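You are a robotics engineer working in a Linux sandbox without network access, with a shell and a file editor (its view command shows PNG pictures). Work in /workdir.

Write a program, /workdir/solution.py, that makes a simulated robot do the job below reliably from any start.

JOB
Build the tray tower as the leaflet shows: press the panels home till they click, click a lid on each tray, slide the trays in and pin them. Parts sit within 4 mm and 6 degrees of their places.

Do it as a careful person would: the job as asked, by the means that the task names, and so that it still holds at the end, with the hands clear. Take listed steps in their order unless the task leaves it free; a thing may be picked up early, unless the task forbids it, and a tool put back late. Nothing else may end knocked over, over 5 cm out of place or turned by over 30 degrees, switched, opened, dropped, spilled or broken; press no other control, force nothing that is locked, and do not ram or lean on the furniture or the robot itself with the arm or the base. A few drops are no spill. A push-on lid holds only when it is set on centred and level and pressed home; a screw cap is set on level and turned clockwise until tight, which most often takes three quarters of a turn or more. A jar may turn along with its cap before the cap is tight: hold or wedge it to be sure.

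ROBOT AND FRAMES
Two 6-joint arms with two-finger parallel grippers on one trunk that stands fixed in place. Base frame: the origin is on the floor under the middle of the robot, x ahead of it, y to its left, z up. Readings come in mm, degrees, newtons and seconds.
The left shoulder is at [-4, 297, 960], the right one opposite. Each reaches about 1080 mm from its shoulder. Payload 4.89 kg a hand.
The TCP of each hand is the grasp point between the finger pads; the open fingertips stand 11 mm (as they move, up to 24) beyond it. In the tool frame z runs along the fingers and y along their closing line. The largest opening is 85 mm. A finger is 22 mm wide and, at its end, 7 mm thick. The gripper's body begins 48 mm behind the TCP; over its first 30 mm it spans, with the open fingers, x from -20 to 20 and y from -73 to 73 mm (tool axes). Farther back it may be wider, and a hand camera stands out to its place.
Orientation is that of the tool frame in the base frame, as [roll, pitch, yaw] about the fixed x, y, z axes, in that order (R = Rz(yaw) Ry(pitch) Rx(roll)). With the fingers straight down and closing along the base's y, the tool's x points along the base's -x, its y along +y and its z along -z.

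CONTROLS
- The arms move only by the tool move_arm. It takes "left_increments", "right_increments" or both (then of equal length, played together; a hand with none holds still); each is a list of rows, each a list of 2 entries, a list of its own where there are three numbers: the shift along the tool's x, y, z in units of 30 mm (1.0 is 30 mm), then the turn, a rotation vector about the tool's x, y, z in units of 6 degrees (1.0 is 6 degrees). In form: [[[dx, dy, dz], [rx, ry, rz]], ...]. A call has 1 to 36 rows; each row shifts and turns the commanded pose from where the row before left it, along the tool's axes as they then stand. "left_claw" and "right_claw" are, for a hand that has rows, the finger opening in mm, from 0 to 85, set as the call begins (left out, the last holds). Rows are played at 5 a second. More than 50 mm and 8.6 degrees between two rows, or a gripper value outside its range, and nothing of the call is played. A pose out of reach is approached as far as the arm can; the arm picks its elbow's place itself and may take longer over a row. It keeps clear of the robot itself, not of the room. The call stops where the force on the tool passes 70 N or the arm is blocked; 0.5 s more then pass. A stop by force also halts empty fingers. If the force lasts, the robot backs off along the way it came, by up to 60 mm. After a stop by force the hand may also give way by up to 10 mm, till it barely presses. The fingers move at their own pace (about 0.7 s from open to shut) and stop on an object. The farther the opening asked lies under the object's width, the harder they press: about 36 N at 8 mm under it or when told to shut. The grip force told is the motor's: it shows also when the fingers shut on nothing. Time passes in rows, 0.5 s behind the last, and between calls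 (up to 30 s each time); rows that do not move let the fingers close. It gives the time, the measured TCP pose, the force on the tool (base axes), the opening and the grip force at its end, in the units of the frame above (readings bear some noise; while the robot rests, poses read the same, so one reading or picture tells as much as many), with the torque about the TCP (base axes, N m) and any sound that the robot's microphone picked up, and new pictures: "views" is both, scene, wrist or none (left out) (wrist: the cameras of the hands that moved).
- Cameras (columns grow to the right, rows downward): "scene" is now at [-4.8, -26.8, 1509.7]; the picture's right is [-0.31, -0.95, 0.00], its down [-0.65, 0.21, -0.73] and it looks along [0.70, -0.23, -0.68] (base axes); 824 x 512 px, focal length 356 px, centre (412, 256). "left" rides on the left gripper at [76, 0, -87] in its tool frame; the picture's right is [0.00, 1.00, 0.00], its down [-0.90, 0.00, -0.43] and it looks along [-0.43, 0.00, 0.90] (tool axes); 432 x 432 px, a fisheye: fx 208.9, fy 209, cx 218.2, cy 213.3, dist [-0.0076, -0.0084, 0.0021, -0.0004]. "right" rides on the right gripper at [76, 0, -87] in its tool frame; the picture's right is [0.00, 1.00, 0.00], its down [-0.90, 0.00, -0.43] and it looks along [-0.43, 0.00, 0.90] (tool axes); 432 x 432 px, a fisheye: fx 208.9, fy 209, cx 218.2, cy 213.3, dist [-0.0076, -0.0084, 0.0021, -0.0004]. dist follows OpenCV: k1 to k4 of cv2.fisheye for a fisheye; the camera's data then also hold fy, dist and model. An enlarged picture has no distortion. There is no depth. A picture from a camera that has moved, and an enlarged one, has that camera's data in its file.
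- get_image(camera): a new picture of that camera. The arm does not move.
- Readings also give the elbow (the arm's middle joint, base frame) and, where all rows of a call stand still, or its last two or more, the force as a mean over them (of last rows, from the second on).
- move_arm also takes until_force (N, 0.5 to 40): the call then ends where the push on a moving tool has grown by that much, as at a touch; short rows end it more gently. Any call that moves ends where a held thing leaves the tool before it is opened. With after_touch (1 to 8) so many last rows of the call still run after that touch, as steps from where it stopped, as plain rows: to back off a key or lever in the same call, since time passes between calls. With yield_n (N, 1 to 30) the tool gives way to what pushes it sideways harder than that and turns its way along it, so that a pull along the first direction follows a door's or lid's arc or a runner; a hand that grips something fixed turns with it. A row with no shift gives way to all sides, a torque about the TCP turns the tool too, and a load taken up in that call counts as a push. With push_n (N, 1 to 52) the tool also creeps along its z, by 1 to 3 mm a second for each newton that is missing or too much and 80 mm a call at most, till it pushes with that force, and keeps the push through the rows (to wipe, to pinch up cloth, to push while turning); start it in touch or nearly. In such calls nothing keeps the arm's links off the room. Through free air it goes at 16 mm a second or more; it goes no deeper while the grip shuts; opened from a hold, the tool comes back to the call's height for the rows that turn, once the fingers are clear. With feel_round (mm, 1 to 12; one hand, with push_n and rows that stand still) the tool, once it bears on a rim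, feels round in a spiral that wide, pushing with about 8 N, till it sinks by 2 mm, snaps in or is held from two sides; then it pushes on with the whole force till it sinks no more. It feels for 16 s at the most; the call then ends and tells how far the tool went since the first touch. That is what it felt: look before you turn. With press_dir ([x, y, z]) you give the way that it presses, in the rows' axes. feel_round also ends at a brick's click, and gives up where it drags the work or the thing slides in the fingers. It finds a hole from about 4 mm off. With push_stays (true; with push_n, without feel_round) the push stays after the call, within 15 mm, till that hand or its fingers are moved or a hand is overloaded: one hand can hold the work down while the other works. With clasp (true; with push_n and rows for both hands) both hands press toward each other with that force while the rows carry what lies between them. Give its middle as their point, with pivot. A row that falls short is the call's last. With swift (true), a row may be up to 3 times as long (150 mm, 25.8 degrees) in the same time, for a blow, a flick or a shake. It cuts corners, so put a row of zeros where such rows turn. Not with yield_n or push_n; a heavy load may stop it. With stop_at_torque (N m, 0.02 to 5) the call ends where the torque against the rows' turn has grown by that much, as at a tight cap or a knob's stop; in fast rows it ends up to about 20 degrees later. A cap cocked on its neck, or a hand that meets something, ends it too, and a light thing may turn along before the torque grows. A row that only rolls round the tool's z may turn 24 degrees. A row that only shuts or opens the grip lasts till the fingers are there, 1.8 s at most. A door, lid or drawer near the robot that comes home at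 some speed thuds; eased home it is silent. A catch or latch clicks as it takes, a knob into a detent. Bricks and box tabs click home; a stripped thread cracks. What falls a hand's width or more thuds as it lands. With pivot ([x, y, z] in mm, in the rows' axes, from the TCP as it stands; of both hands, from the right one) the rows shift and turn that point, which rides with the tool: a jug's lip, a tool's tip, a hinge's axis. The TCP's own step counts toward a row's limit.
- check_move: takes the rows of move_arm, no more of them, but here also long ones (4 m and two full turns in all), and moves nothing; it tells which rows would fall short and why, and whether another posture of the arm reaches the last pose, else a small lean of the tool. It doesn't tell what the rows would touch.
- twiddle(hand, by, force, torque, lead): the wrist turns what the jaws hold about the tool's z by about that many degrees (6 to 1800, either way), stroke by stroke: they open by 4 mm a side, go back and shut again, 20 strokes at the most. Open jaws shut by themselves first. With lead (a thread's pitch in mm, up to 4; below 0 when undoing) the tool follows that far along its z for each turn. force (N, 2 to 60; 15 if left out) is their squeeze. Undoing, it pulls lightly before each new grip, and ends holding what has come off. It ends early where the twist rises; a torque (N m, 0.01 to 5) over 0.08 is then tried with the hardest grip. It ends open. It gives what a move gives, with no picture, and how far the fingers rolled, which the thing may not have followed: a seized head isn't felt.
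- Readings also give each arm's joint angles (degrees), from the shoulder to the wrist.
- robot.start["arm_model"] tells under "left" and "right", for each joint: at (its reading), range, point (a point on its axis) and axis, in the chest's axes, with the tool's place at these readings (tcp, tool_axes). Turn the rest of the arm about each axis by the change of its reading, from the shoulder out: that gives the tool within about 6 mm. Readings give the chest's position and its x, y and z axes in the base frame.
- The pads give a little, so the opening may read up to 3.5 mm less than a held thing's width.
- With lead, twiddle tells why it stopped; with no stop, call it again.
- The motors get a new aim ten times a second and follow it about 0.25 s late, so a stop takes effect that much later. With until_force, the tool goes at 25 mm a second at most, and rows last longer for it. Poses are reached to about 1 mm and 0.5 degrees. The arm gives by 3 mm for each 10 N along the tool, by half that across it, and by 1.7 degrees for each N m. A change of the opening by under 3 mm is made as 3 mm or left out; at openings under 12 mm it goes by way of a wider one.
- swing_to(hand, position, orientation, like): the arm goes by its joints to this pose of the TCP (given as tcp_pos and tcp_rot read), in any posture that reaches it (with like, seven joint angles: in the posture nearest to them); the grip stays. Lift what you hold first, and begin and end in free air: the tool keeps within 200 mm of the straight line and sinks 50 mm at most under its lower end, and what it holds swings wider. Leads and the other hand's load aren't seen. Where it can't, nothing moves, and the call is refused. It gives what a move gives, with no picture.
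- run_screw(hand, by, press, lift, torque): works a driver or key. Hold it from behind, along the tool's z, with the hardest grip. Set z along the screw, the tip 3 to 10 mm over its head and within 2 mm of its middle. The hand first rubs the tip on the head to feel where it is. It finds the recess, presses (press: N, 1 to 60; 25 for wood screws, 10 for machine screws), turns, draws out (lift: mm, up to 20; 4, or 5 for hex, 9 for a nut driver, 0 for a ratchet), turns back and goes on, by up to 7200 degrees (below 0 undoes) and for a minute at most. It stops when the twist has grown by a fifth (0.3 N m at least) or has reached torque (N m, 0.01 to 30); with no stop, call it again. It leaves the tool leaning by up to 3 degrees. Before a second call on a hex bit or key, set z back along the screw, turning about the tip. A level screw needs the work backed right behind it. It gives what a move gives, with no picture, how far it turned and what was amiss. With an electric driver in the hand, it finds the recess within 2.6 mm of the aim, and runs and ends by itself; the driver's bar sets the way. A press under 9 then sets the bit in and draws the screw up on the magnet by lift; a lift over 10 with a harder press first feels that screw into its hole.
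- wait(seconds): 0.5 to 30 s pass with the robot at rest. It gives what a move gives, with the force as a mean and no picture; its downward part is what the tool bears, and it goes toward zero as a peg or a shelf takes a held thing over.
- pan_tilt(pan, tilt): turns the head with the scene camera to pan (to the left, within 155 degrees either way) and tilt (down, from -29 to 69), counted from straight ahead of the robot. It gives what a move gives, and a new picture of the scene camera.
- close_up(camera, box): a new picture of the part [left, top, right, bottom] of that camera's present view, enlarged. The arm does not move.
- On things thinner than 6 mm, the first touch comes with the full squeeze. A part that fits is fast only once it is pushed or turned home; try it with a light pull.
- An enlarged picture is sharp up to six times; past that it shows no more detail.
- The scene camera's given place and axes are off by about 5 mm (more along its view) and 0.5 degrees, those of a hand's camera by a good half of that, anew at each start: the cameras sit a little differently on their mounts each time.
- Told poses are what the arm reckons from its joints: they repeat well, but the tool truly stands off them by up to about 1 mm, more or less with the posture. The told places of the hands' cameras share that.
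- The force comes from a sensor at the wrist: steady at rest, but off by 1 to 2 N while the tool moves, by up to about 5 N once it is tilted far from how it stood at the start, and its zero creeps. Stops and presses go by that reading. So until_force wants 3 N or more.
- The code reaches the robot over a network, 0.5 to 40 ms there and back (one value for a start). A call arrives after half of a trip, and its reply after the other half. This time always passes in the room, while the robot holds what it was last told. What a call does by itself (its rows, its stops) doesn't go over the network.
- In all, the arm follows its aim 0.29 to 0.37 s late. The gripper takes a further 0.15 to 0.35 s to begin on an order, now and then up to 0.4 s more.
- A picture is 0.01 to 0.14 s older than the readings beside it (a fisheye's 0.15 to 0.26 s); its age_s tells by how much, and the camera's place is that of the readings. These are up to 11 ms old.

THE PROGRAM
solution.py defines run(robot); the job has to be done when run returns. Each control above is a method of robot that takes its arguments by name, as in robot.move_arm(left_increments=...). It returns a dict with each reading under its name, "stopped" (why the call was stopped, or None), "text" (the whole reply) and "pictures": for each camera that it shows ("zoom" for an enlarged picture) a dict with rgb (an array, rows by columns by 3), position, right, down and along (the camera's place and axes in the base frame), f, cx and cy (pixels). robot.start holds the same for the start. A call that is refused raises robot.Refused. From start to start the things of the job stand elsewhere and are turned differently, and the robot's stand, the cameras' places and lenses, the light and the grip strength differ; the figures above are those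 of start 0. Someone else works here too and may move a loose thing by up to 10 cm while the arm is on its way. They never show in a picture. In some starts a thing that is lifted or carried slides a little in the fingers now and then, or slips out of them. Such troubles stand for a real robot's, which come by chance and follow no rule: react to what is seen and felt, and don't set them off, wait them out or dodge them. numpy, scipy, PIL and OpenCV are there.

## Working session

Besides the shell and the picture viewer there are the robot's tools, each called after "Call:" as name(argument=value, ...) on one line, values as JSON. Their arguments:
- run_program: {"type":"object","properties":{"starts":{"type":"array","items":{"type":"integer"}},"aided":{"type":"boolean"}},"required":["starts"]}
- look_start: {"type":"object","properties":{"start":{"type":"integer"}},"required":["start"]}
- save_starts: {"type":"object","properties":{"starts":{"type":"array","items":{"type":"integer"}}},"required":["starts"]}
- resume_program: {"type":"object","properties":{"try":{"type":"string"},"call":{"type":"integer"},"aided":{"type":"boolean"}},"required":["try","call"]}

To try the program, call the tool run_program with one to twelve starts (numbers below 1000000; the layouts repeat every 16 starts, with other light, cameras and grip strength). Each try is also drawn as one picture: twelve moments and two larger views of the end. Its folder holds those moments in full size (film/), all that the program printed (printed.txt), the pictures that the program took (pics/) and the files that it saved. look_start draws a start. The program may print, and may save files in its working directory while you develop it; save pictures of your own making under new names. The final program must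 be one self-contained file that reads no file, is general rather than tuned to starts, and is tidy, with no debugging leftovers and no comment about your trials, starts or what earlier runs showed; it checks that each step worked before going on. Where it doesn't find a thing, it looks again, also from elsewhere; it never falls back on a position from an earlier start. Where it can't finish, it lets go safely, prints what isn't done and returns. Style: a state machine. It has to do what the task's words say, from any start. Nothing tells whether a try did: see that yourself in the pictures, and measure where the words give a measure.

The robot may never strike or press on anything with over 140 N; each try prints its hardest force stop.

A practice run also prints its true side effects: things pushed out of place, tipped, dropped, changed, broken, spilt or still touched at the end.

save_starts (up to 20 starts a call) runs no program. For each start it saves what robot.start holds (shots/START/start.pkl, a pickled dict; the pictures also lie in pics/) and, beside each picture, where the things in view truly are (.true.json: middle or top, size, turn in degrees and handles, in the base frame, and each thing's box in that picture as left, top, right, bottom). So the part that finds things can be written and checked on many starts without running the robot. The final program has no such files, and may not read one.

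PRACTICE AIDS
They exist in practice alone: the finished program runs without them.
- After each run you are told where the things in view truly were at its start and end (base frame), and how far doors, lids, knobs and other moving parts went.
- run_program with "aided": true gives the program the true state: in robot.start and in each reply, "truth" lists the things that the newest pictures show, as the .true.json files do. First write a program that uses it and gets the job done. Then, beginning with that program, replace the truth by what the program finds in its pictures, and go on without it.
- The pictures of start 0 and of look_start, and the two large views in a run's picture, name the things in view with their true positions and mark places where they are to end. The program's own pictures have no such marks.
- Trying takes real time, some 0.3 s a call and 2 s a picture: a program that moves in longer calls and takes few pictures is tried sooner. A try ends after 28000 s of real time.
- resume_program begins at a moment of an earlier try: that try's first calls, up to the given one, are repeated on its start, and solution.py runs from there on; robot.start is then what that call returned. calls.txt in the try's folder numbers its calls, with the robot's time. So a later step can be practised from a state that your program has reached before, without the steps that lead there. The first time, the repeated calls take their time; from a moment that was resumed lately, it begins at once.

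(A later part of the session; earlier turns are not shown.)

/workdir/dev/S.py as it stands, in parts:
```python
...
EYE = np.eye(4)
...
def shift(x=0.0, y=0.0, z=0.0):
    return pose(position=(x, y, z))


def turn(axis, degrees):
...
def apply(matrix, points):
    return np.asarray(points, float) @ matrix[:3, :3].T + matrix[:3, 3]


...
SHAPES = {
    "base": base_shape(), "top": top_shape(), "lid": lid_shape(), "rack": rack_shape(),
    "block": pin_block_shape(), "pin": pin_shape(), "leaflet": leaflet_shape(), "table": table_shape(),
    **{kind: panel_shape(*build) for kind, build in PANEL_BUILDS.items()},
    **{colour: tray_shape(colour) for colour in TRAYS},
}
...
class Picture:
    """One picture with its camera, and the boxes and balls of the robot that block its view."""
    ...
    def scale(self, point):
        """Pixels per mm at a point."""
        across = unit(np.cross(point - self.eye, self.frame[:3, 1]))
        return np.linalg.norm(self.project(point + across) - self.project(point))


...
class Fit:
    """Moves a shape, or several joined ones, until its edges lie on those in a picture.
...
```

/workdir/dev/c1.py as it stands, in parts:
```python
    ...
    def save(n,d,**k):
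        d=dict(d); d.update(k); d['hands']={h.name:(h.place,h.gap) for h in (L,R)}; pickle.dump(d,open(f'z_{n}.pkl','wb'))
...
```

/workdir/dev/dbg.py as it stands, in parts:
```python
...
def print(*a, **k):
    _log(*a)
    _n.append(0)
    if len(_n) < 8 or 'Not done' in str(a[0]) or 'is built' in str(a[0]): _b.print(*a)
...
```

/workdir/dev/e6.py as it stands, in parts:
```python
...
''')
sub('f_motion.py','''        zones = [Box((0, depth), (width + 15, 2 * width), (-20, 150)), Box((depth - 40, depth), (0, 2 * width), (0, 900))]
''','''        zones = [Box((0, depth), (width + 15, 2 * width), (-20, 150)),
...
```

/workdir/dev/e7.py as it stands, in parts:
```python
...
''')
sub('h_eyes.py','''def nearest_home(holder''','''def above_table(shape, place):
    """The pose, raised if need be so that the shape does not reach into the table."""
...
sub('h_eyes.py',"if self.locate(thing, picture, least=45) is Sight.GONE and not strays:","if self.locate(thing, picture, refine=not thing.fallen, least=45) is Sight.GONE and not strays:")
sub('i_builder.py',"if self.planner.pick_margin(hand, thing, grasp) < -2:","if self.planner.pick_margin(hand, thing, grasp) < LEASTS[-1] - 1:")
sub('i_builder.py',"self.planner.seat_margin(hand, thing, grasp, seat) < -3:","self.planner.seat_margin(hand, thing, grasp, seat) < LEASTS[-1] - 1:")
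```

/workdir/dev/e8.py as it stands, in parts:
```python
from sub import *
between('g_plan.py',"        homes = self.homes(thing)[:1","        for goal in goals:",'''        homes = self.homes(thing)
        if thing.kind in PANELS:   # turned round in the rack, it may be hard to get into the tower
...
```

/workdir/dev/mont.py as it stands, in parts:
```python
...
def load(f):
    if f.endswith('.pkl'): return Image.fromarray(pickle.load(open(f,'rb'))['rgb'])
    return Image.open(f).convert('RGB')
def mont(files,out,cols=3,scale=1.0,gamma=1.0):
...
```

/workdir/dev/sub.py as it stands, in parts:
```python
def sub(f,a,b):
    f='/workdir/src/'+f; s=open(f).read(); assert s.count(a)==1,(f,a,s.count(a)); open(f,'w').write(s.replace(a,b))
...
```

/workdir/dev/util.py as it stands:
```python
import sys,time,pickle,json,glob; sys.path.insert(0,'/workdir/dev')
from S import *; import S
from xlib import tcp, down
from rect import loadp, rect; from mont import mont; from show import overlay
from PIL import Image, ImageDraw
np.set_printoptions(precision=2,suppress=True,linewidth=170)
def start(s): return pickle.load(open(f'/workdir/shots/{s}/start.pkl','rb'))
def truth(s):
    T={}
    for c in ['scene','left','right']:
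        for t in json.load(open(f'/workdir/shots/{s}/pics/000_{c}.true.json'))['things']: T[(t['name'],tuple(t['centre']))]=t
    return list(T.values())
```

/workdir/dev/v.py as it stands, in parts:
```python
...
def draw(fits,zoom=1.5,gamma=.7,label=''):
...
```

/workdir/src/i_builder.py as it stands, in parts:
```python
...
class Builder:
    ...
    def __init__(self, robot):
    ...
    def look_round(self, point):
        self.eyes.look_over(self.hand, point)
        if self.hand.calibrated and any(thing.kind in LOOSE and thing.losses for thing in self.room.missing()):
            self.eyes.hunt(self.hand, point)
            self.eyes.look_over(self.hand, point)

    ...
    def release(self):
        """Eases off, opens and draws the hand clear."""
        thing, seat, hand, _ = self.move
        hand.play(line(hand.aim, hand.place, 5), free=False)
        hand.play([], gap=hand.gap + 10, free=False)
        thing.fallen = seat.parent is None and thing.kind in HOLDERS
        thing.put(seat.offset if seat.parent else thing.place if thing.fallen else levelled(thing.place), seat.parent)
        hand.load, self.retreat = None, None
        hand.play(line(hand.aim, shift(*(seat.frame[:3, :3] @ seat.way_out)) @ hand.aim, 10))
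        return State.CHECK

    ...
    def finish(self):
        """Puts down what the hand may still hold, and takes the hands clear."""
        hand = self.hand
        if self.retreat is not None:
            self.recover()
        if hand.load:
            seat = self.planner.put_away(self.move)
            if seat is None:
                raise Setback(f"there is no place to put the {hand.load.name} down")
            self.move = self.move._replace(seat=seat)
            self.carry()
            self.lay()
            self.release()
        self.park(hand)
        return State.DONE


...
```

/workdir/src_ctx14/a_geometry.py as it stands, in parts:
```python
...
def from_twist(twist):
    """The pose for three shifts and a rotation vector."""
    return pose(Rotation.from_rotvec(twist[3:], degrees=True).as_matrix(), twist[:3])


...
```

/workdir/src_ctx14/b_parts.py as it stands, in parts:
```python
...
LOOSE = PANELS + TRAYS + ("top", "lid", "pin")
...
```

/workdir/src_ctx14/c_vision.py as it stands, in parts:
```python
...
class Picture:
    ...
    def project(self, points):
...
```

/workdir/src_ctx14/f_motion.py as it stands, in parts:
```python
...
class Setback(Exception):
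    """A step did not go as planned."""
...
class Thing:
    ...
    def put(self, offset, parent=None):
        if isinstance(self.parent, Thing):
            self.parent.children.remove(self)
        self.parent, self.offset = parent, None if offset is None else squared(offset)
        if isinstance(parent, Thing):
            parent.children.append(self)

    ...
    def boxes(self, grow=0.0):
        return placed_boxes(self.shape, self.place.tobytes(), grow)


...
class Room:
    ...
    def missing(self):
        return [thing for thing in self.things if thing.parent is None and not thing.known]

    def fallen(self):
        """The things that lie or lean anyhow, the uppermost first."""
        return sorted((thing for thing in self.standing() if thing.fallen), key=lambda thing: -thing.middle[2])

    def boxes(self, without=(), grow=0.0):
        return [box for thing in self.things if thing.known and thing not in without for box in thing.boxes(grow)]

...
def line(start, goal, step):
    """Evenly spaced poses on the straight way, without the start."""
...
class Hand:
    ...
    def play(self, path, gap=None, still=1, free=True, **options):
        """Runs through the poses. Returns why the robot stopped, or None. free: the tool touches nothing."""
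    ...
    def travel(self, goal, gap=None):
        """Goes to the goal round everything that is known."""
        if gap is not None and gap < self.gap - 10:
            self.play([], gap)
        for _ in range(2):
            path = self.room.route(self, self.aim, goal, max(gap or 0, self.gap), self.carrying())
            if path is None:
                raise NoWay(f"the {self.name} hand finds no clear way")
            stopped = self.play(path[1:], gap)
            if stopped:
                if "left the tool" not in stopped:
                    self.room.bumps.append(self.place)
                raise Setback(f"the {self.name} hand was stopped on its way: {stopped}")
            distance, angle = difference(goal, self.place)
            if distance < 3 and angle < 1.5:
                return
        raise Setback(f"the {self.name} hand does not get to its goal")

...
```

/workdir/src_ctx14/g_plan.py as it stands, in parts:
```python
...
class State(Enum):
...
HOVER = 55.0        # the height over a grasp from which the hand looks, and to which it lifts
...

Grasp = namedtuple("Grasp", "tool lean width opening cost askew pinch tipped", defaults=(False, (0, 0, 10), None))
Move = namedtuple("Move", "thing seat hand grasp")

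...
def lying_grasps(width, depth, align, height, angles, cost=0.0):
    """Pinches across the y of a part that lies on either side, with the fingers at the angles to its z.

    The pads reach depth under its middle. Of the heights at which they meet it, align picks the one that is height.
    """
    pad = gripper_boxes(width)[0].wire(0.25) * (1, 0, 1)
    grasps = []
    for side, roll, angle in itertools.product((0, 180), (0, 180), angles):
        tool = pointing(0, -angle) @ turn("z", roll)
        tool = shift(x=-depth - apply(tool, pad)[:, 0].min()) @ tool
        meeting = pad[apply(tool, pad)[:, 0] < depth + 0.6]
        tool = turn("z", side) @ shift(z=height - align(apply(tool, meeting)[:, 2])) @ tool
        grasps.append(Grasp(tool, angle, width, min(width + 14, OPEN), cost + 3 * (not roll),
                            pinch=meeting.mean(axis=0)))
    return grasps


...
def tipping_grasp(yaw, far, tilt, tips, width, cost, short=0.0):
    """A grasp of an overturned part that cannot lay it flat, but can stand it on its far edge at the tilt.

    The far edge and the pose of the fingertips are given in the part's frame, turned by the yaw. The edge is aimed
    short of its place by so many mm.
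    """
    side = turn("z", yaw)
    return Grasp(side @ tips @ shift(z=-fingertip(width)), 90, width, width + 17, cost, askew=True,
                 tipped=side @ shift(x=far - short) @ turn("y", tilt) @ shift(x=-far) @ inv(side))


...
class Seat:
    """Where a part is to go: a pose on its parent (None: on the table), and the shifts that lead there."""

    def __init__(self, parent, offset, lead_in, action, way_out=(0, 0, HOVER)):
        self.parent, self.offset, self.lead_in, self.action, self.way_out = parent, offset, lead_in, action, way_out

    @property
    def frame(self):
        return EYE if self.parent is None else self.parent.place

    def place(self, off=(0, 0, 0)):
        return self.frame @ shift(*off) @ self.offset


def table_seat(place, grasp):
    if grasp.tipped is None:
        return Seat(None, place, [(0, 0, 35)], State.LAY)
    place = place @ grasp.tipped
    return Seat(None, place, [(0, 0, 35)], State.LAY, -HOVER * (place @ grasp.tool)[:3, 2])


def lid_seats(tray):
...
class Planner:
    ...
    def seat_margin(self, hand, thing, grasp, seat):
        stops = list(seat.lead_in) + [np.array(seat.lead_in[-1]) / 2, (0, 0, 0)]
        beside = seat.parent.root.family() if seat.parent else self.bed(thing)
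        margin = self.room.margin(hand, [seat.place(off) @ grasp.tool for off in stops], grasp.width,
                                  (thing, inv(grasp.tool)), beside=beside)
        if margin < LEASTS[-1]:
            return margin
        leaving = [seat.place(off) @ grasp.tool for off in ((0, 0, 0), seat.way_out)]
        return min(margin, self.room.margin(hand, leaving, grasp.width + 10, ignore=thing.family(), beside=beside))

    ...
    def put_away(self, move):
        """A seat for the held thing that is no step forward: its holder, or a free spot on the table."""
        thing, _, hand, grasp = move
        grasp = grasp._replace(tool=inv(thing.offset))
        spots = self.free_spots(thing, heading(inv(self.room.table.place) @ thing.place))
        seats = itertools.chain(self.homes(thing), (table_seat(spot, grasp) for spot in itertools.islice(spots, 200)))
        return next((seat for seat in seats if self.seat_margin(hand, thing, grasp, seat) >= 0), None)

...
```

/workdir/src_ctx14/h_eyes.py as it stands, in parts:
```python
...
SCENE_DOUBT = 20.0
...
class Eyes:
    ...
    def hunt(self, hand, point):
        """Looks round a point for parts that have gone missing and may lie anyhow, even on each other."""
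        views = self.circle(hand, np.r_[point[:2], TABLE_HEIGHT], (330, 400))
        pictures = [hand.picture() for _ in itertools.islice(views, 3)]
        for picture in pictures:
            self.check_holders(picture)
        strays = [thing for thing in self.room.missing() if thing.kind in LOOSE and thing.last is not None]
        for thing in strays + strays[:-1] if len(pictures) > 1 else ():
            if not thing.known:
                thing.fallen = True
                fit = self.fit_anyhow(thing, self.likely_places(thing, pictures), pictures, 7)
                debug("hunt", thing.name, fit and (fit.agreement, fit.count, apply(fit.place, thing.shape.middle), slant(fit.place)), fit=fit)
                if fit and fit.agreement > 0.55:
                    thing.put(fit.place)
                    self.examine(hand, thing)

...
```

View /workdir/m0.png

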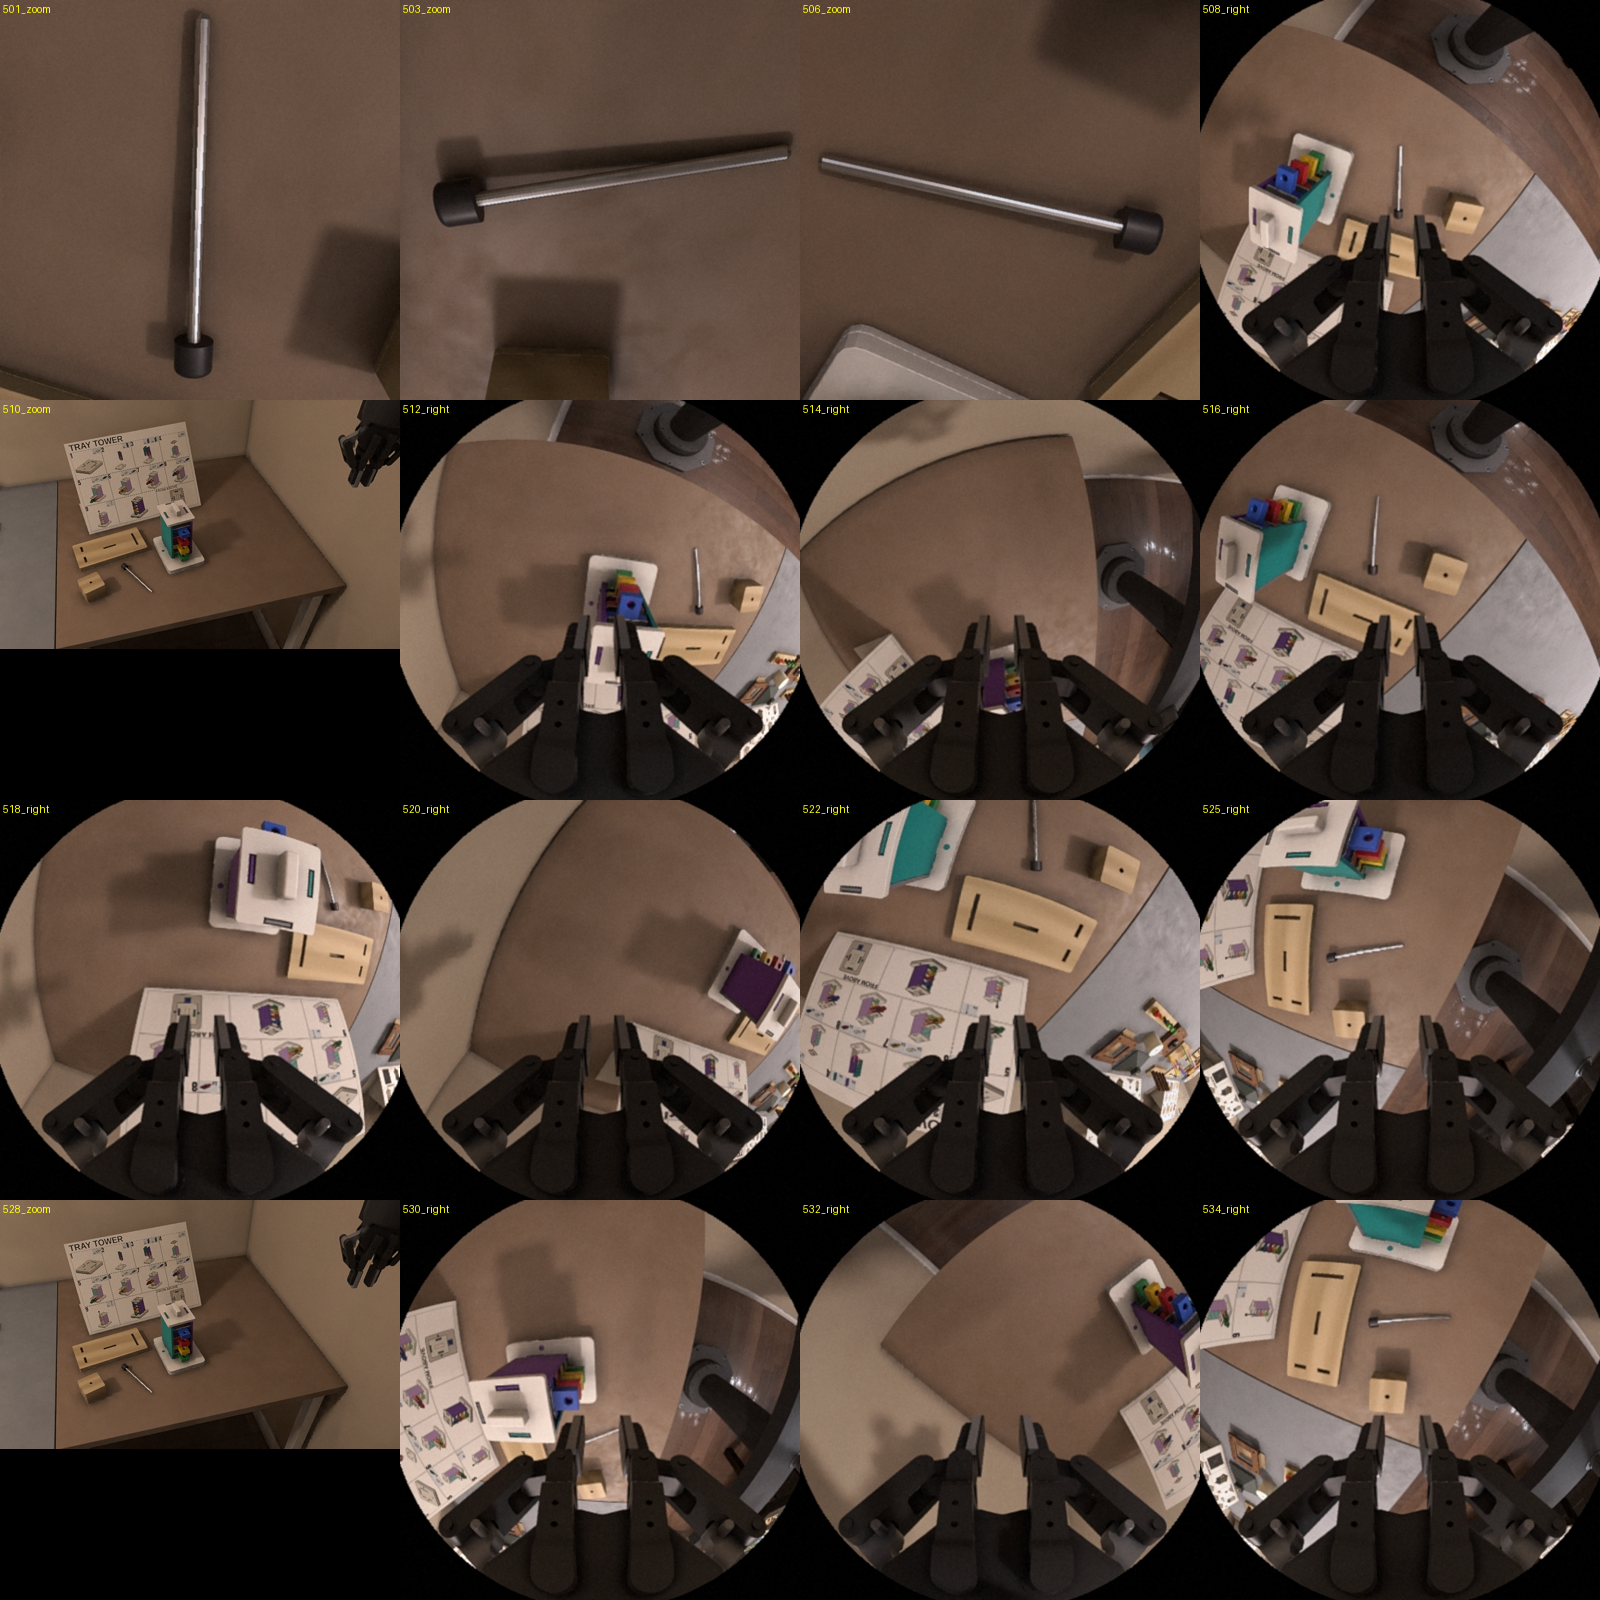

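```bash
cd /workdir/dev && cat S.py rect.py | head -50; cat > x17.py <<'EOF'
from v import *
run='/workdir/runs/054_start532/pics/'
def P(n, corr=EYE):
    d=json.load(open(run+n+'.json')); d['rgb']=np.array(Image.open(run+n+'.png').convert('RGB')); return Picture(d,corr)
pics=[P(n) for n in ('501_zoom','503_zoom','506_zoom')]
for p in pics: print(p.rgb.shape,p.eye,p.scale(np.array([674,-47,746.])))
best=[]
for yaw in range(0,360,15):
    pl=shift(674,-47,746)@turn('z',yaw)@turn('y',87.5)@shift(z=-70)
    f=Fit([(SHAPES['pin'],EYE)],pl,pics[0],[5]*6,[],pl@shift(z=70),pics[1:])
    best.append((f.agreement,f.count,yaw,f))
best.sort(key=lambda t:-t[0])
for b in best[:3]: print(b[:3],apply(b[3].place,(0,0,70)))
f=best[0][3]; ims=[]
for p in pics:
    g=copy.copy(f); g.pictures=[p]; ims.append(draw([g],1.25))
mont(ims,'/workdir/m0.png',3)
EOF
python3 x17.py
```

```text
"""Builds the tray tower: back, sides, top, four lidded trays and the locking pin.

Lengths are in mm, angles in degrees, forces in N. A pose is a 4 x 4 matrix.
"""
import copy
import itertools
import time
from collections import Counter, namedtuple
from contextlib import contextmanager, suppress
from enum import Enum, auto
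from functools import lru_cache

import cv2
import numpy as np
from scipy.optimize import least_squares
from scipy.spatial.distance import cdist
from scipy.spatial.transform import Rotation

# ---------------------------------------------------------------- geometry

EYE = np.eye(4)
AXES = np.eye(3)


def pose(rotation=AXES, position=(0, 0, 0)):
    matrix = np.eye(4)
    matrix[:3, :3] = rotation
    matrix[:3, 3] = position
    return matrix


def shift(x=0.0, y=0.0, z=0.0):
    return pose(position=(x, y, z))


def turn(axis, degrees):
    c, s = np.cos(np.radians(degrees)), np.sin(np.radians(degrees))
    i, j = {"x": (1, 2), "y": (2, 0), "z": (0, 1)}[axis]
    matrix = np.eye(4)
    matrix[i, i] = matrix[j, j] = c
    matrix[j, i], matrix[i, j] = s, -s
    return matrix


inv = np.linalg.inv


def squared(matrix):
    """The same pose, rid of rounding errors."""
    return pose(Rotation.from_matrix(matrix[:3, :3]).as_matrix(), matrix[:3, 3])
(432, 432, 3) [624.8 -73.2 975.1] 2.6534718450554964
(432, 432, 3) [ 715.  -142.7  955.3] 2.740465008765585
(432, 432, 3) [603.7  38.9 955.8] 2.662788115753631
(np.float64(0.8410596026490066), 302, 30) [674.23 -47.08 745.77]
(np.float64(0.5033783783783784), 296, 210) [675.62 -46.56 747.13]
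(np.float64(0.36551724137931035), 290, 195) [673.5  -47.26 745.93]
```

View /workdir/m0.png

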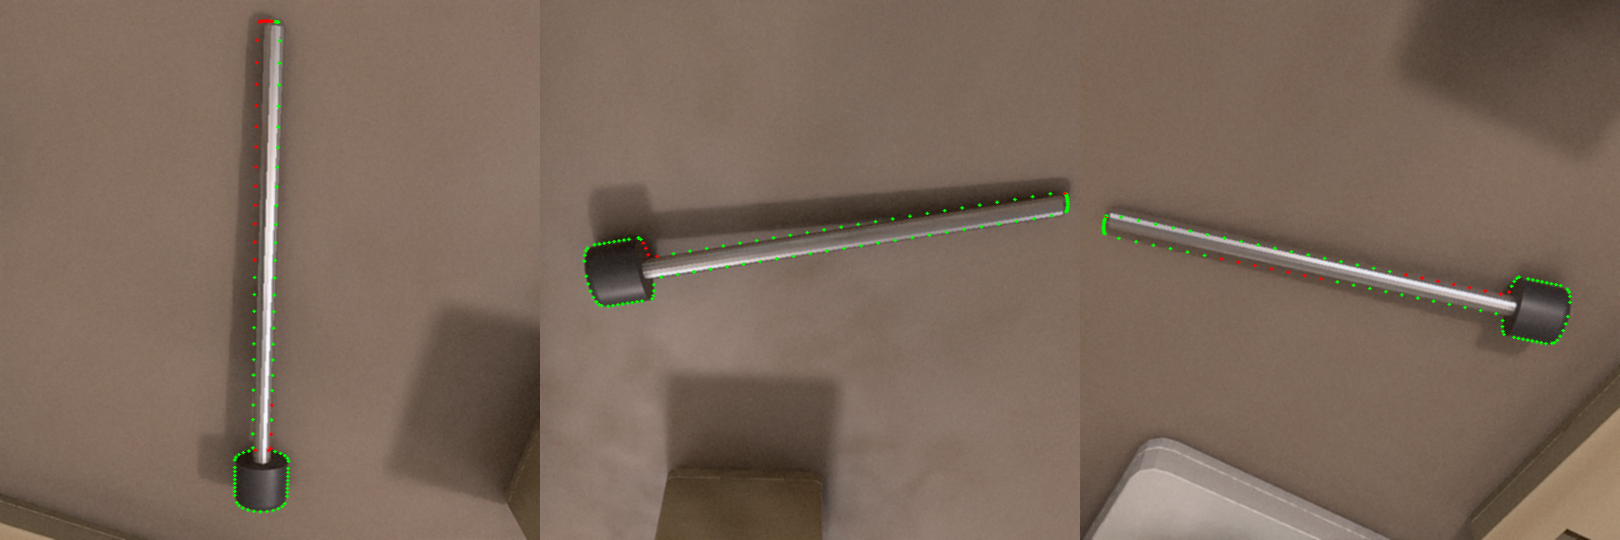

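```bash
cd /workdir/dev && cat >> x17.py <<'EOF'
rng=np.random.default_rng(0); true=f.place
for sd in (0.5,1,2,3,4):
    res=[]
    for i in range(12):
        pl=true@shift(z=70)@from_twist(rng.normal(size=6)*sd*np.array([1,1,1,.7,.7,0]))@turn('z',rng.uniform(0,360))@shift(z=-70)
        body=SHAPES['pin'].boxes[0].frame
        g=Fit([(SHAPES['pin'],EYE)],pl,pics[0],[5]*6,[],pl@body,pics[1:])
        res.append(round(g.agreement,2))
    print(sd,np.array(res))
for p in pics: print(p.project(apply(true,SHAPES['pin'].wire)).min(0),p.project(apply(true,SHAPES['pin'].wire)).max(0))
EOF
python3 x17.py | tail -8; cd ..; python3 - <<'EOF'
from PIL import Image, ImageDraw
import glob,os
names=sorted(os.path.basename(f)[:-4] for f in glob.glob('runs/054_start532/pics/*.png') if 420<int(os.path.basename(f)[:3])<500)[-12:]
W=400
m=Image.new('RGB',(4*W,3*W))
for i,n in enumerate(names):
    im=Image.open(f'runs/054_start532/pics/{n}.png').convert('RGB'); im.thumbnail((W,W)); 
    ImageDraw.Draw(im).text((3,3),n,fill='yellow')
    m.paste(im,((i%4)*W,(i//4)*W))
m.save('m0.png')
EOF
```

```text
0.5 [0.83 0.84 0.84 0.85 0.83 0.84 0.85 0.84 0.84 0.83 0.84 0.84]
1 [0.83 0.84 0.84 0.84 0.84 0.84 0.83 0.83 0.84 0.84 0.83 0.84]
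2 [0.83 0.83 0.85 0.84 0.84 0.85 0.85 0.49 0.84 0.84 0.85 0.82]
3 [0.83 0.72 0.86 0.84 0.71 0.71 0.74 0.46 0.85 0.75 0.85 0.83]
4 [0.82 0.85 0.6  0.85 0.84 0.83 0.73 0.84 0.7  0.72 0.85 0.73]
[193.08  14.52] [223.9  408.95]
[ 32.37 153.27] [423.21 244.75]
[ 17.14 171.25] [393.92 275.14]
```

View /workdir/m0.png

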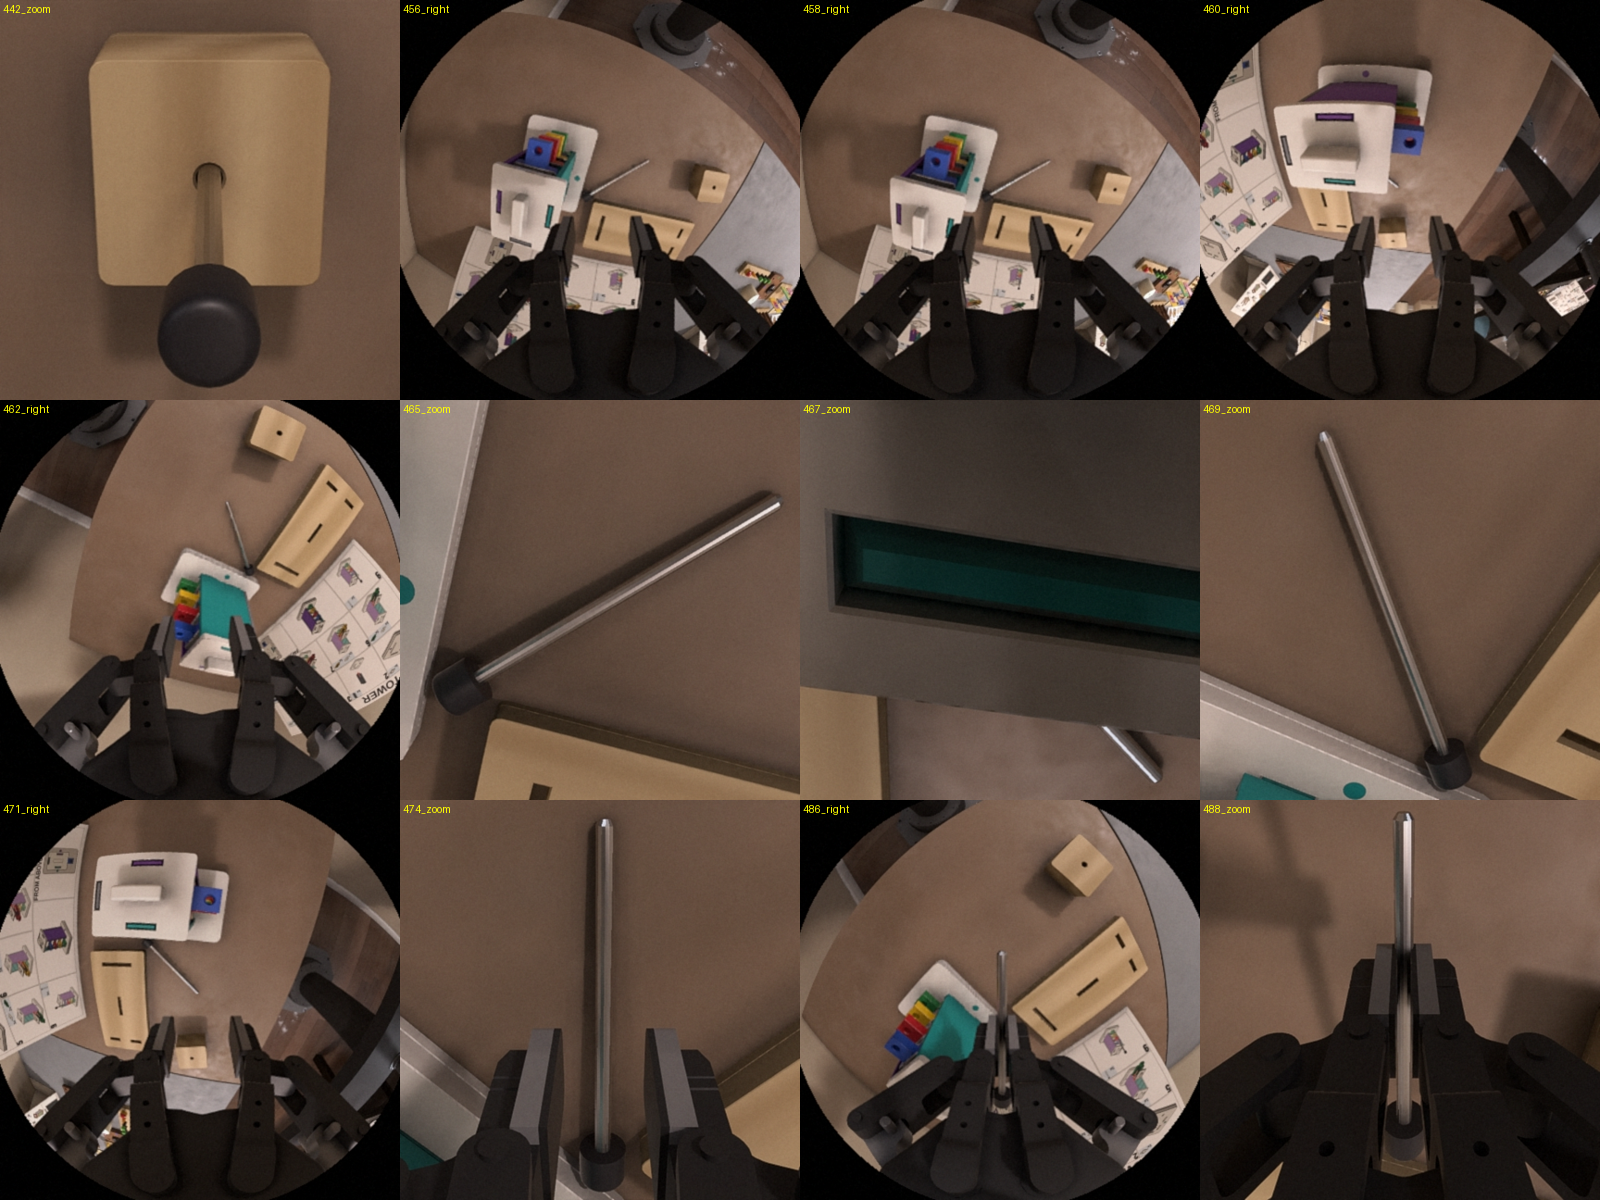

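```bash
cd /workdir && ls runs/054_start531/pics | grep png | tr '\n' ' '; python3 - <<'EOF'
from PIL import Image, ImageDraw
import glob,os
names=sorted(os.path.basename(f)[:-4] for f in glob.glob('runs/054_start531/pics/*_zoom.png') if 45<int(os.path.basename(f)[:3])<290)
print(len(names))
W=300
m=Image.new('RGB',(6*W,5*W))
for i,n in enumerate(names[-30:]):
    im=Image.open(f'runs/054_start531/pics/{n}.png').convert('RGB'); im.thumbnail((W,W)); 
    ImageDraw.Draw(im).text((3,3),n,fill='yellow')
    m.paste(im,((i%6)*W,(i//6)*W))
m.save('m0.png')
EOF
```

```text
000_left.png 000_right.png 000_scene.png 001_scene.png 002_left.png 003_right.png 010_zoom.png 013_zoom.png 015_zoom.png 018_zoom.png 020_zoom.png 023_zoom.png 025_right.png 028_right.png 032_zoom.png 044_right.png 046_right.png 049_right.png 052_right.png 055_zoom.png 057_zoom.png 060_zoom.png 063_right.png 066_zoom.png 081_right.png 083_right.png 085_right.png 088_right.png 091_zoom.png 093_zoom.png 096_zoom.png 098_right.png 101_zoom.png 113_right.png 116_zoom.png 134_right.png 137_right.png 139_right.png 141_right.png 144_zoom.png 146_zoom.png 148_zoom.png 151_right.png 153_zoom.png 165_right.png 169_zoom.png 171_zoom.png 197_zoom.png 204_right.png 206_right.png 208_right.png 211_right.png 213_zoom.png 215_zoom.png 217_zoom.png 220_right.png 222_zoom.png 229_right.png 232_zoom.png 244_zoom.png 247_zoom.png 249_zoom.png 251_zoom.png 259_right.png 261_zoom.png 263_zoom.png 295_zoom.png 298_zoom.png 303_right.png 305_zoom.png 307_right.png 310_right.png 312_right.png 314_right.png 316_right.png 319_zoom.png 324_right.png 326_right.png 328_right.png 330_right.png 332_zoom.png 334_zoom.png 337_zoom.png 339_right.png 341_zoom.png 343_right.png 345_right.png 349_right.png 351_right.png 353_zoom.png 361_zoom.png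 363_zoom.png 364_zoom.png 365_zoom.png 367_zoom.png 368_zoom.png 369_zoom.png 370_zoom.png 371_zoom.png 372_zoom.png 373_zoom.png 374_zoom.png 375_zoom.png 376_zoom.png 377_zoom.png 378_zoom.png 379_zoom.png 380_zoom.png 381_zoom.png 27
```

View /workdir/m0.png

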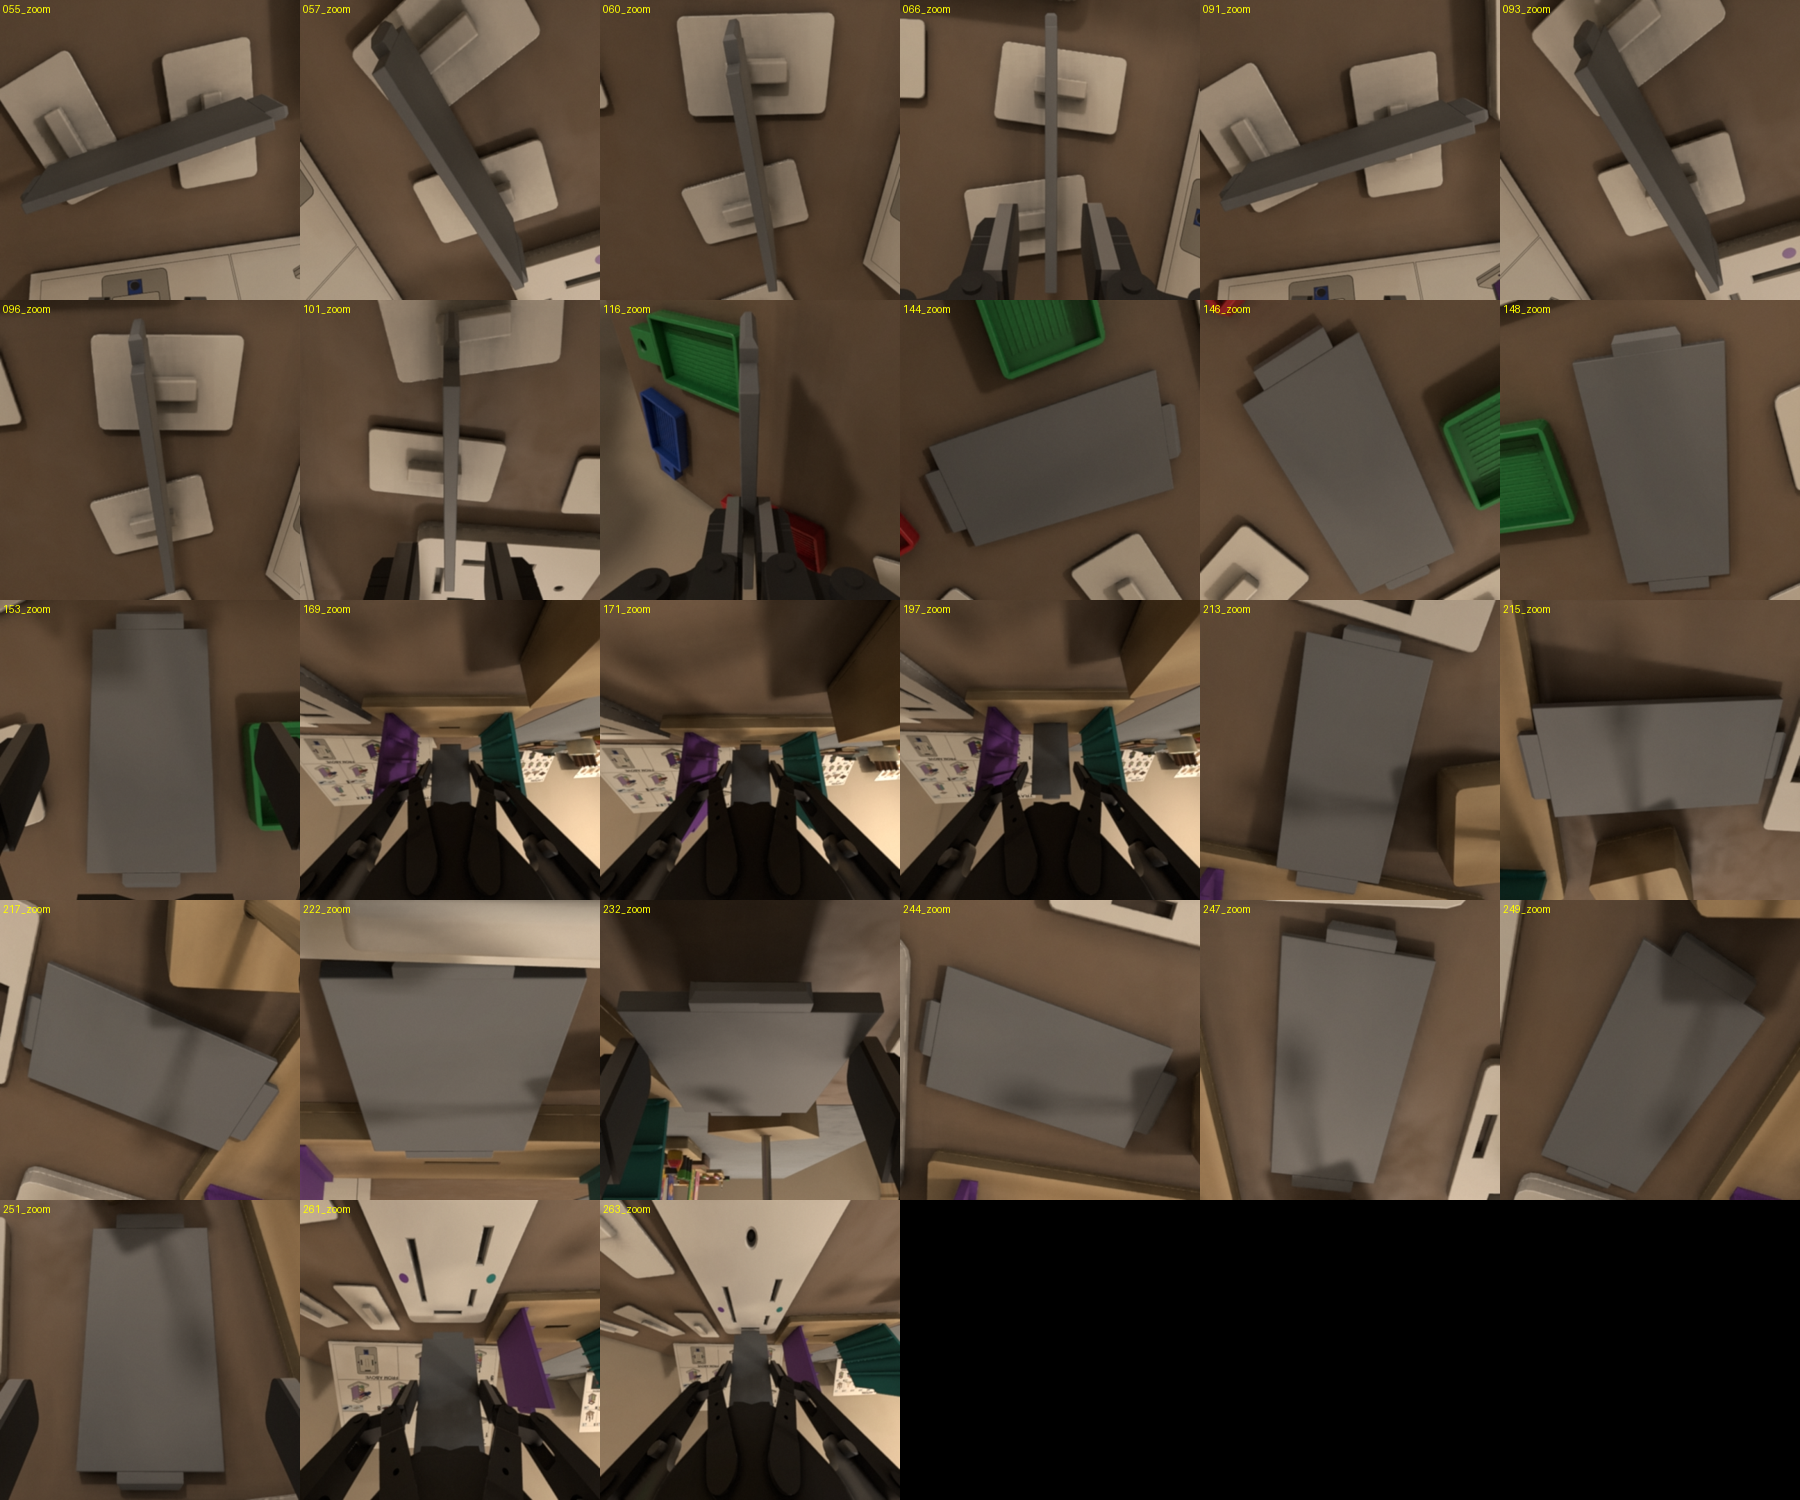

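```bash
cd /workdir/dev && grep -n "way_out" ../src/*.py && cat > /tmp/e.py <<'EOF'
from sub import *
sub('g_plan.py','''Grasp = namedtuple("Grasp", "tool lean width opening cost askew pinch tipped", defaults=(False, (0, 0, 10), None))
''','''Grasp = namedtuple("Grasp", "tool lean width opening cost askew pinch tipped sideways",
                   defaults=(False, (0, 0, 10), None, False))
''')
sub('g_plan.py','''                            pinch=meeting.mean(axis=0)))''','''                            pinch=meeting.mean(axis=0), sideways=True))''')
sub('g_plan.py','''90, width, width + 17, cost, askew=True,
''','''90, width, width + 17, cost, askew=True, sideways=True,
''')
sub('g_plan.py','''    def __init__(self, parent, offset, lead_in, action, way_out=(0, 0, HOVER)):
        self.parent, self.offset, self.lead_in, self.action, self.way_out = parent, offset, lead_in, action, way_out
''','''    def __init__(self, parent, offset, lead_in, action, lead_out=(0, 0, HOVER)):
        self.parent, self.offset, self.lead_in, self.action, self.lead_out = parent, offset, lead_in, action, lead_out
''')
sub('g_plan.py','''        return self.frame @ shift(*off) @ self.offset


def table_seat(place, grasp):
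    if grasp.tipped is None:
        return Seat(None, place, [(0, 0, 35)], State.LAY)
    place = place @ grasp.tipped
    return Seat(None, place, [(0, 0, 35)], State.LAY, -HOVER * (place @ grasp.tool)[:3, 2])
''','''        return self.frame @ shift(*off) @ self.offset

    def way_out(self, tool, grasp):
        """Where the opened hand goes. Fingers that came from the side back out, lest they stay astride of the part."""
        return tool @ shift(z=-HOVER) if grasp.sideways else shift(*(self.frame[:3, :3] @ self.lead_out)) @ tool


def table_seat(place, grasp):
    return Seat(None, place if grasp.tipped is None else place @ grasp.tipped, [(0, 0, 35)], State.LAY)
''')
sub('g_plan.py','''        leaving = [seat.place(off) @ grasp.tool for off in ((0, 0, 0), seat.way_out)]
''','''        leaving = [seat.place() @ grasp.tool, seat.way_out(seat.place() @ grasp.tool, grasp)]
''')
sub('i_builder.py','''        """Eases off, opens and draws the hand clear."""
        thing, seat, hand, _ = self.move''','''        """Eases off, opens and draws the hand clear."""
        thing, seat, hand, grasp = self.move''')
sub('i_builder.py','''        hand.play(line(hand.aim, shift(*(seat.frame[:3, :3] @ seat.way_out)) @ hand.aim, 10))
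''','''        hand.play(line(hand.aim, seat.way_out(hand.aim, grasp), 10))
''')
sub('f_motion.py','''        if gap is not None and gap < self.gap - 10:
            self.play([], gap)
''','''        if gap is not None and gap < self.gap - 10:
            self.play([], gap)
            if self.gap > gap + 6:
                self.play([], self.gap + 10)
                raise Setback(f"the {self.name} fingers have something between them")
''')
sub('i_builder.py','''        if self.hand.calibrated and any(thing.kind in LOOSE and thing.losses for thing in self.room.missing()):
''','''        if self.hand.calibrated and self.room.strays():
''')
sub('f_motion.py','''    def fallen(self):
''','''    def strays(self):
        """The loose parts that have been seen and lost again."""
        return [thing for thing in self.missing() if thing.kind in LOOSE and thing.last is not None]

    def fallen(self):
''')
sub('h_eyes.py','''        strays = [thing for thing in self.room.missing() if thing.kind in LOOSE and thing.last is not None]
''','''        strays = self.room.strays()
''')
sub('i_builder.py','''        if hand.load:
            seat = self.planner.put_away(self.move)
''','''        if hand.load:
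            for thing in self.room.missing():   # the hand keeps well clear of where they were seen last
                thing.put(thing.last)
                thing.doubt = SCENE_DOUBT
            seat = self.planner.put_away(self.move)
''')
EOF
PYTHONPATH=. python3 /tmp/e.py && cd .. && python3 dev/final.py; grep -n "\.last\b" src/*.py
```

```text
../src/g_plan.py:183:    def __init__(self, parent, offset, lead_in, action, way_out=(0, 0, HOVER)):
../src/g_plan.py:184:        self.parent, self.offset, self.lead_in, self.action, self.way_out = parent, offset, lead_in, action, way_out
../src/g_plan.py:256:        leaving = [seat.place(off) @ grasp.tool for off in ((0, 0, 0), seat.way_out)]
../src/i_builder.py:288:        tool, way_in, way_out = thing.place @ grasp.tool, approach(thing, grasp), lift(thing)
../src/i_builder.py:300:        if hand.slide_by(way_out, 8):
../src/i_builder.py:408:        hand.play(line(hand.aim, shift(*(seat.frame[:3, :3] @ seat.way_out)) @ hand.aim, 10))
once: ['check', 'numpy', 'press', 'slide', 'thread']
unused in guesses {'score'}
undefined: set() 2662 lines
src/f_motion.py:20:        self.last = None     # where it was before it went missing
src/f_motion.py:54:        self.last, self.losses = self.place, self.losses + 1
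src/f_motion.py:103:        return [thing for thing in self.missing() if thing.kind in LOOSE and thing.last is not None]
src/h_eyes.py:83:        place = finder.find(thing.members(), thing.last, swing=35 if thing.kind == "leaflet" else 180)
src/h_eyes.py:122:            home = nearest_home(holder, part, part.place if part.known else part.last)
src/h_eyes.py:260:            turned = difference(thing.last, fit.place)[1]
src/h_eyes.py:271:        drops = np.arange(0, thing.last[2, 3] - TABLE_HEIGHT + 12, 14)
src/h_eyes.py:272:        places = swarm.poses(4) + [shift(z=-drop) @ thing.last for drop in drops]
src/i_builder.py:425:            thing.last = thing.place
src/i_builder.py:456:                thing.put(thing.last)
```

```bash
cd /workdir && ls runs/053_start521/pics | grep png | head -48 | tr '\n' ' '; python3 - <<'EOF'
from PIL import Image, ImageDraw
import glob,os
names=sorted(os.path.basename(f)[:-4] for f in glob.glob('runs/053_start521/pics/*.png'))[6:36]
W=260
m=Image.new('RGB',(6*W,5*W))
for i,n in enumerate(names):
    im=Image.open(f'runs/053_start521/pics/{n}.png').convert('RGB'); im.thumbnail((W,W)); 
    ImageDraw.Draw(im).text((3,3),n,fill='yellow')
    m.paste(im,((i%6)*W,(i//6)*W))
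m.save('m0.png')
EOF
cat dev/drop1.py dev/drop2.py dev/drop3.py dev/drop4.py
```

```text
000_left.png 000_right.png 000_scene.png 001_scene.png 002_left.png 003_right.png 008_zoom.png 011_zoom.png 013_zoom.png 016_zoom.png 018_zoom.png 021_zoom.png 023_right.png 026_right.png 028_right.png 031_zoom.png 033_right.png 036_right.png 038_right.png 041_right.png 044_zoom.png 046_zoom.png 049_zoom.png 052_zoom.png 054_zoom.png 057_zoom.png 060_zoom.png 062_zoom.png 064_zoom.png 067_right.png 072_zoom.png 086_zoom.png 088_zoom.png 104_zoom.png 106_zoom.png 120_zoom.png 122_zoom.png 138_zoom.png 141_zoom.png 153_zoom.png 155_zoom.png 172_zoom.png 174_zoom.png 186_zoom.png 188_zoom.png 203_zoom.png 205_zoom.png 217_zoom.png 

def run(robot):
    b = Builder(robot); b.survey(); b.search()
    rng = np.random.default_rng(int(abs(robot.start['left_tcp_pos'][0]) * 10) + int(robot.start['pictures']['scene']['rgb'].sum()) % 1000)
    for name in ('back', 'purple', 'teal', 'pin', 'top', 'lid 1', 'yellow'):
        t = b.parts[name]
        DROPS[name] = [rng.choice([rng.uniform(25, 55), rng.uniform(55, 110), rng.uniform(55, 110), rng.uniform(110, 250)])]
        seats = lid_seats(b.parts['green']) if t.kind == 'lid' else tower_seats(b.parts['base'], name)
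        b.planner.seat_margins = {}
        move = b.planner.direct([t], seats, 0)
        if not move: _log('no move', name); continue
        try:
            b.take_up(move.hand); b.move = move
            if b.pick() is not State.CARRY: continue
            hand = b.hand
            hand.travel(b.tool_at(move.seat.lead_in[0]))
            hand.play([], gap=hand.gap + 5, still=3); hand.play([], gap=0); _log('   DROP at end', name)
        except Setback as e:
            _log('setback', e)
        hand = b.hand; focus = t.place[:3, 3]
        b.recover()
        for views in ([(0, 10, 340), (0, 25, 340), (0, 40, 420), (0, 55, 420)], [(60, 25, 340), (-60, 25, 340), (35, 40, 420), (-35, 40, 420)]):
            if hand.face(np.r_[focus[:2], TABLE_HEIGHT], views):
                p = hand.picture()
                f = Fit(b.room.table.members(), b.room.table.place, p, (1, 1, 1, .1, .1, .1), b.room.boxes())
                debug('shot', name, fit=f)
                pickle.dump(dict(table=b.room.table.place, things={x.name: x.place for x in b.room.things if x.known}, name=name, focus=focus), open(f'w{p.tag:03d}.pkl', 'wb'))
        for x in _truth[0]:
            if x['name'] == _NAMES[t.kind]: _log('   LANDED', name, x)


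# dev: panels only, each dropped once
STEPS = PANELS + ("top",)
def run(robot):
    rng = np.random.default_rng(int(robot.start['pictures']['scene']['rgb'].sum()) % 100000)
    for name in PANELS:
        DROPS[name] = [rng.choice([rng.uniform(35, 55), rng.uniform(55, 110), rng.uniform(110, 250)])]
    _log(DROPS)
    Builder(robot).run()


# dev: whole job; the pin, one tray and one lid are dropped
def run(robot):
    rng = np.random.default_rng(int(robot.start['pictures']['scene']['rgb'].sum()) % 100000)
    d = lambda: rng.choice([rng.uniform(35, 55), rng.uniform(55, 110), rng.uniform(110, 300)])
    DROPS['pin'] = [rng.uniform(45, 200), d()]
    DROPS[TRAYS[rng.integers(4)]] = [d()]
    DROPS['lid'] = [d()]
    _log(DROPS)
    Builder(robot).run()


# dev: panels and pin only, each dropped once (the pin goes into the bare base)
STEPS = PANELS + ("top", "pin")
def run(robot):
    rng = np.random.default_rng(int(robot.start['pictures']['scene']['rgb'].sum()) % 100000)
    for name in PANELS:
        DROPS[name] = [rng.choice([rng.uniform(35, 55), rng.uniform(55, 110), rng.uniform(110, 250)])]
    DROPS['pin'] = [rng.uniform(45, 200)]
    _log(DROPS)
    Builder(robot).run()
```

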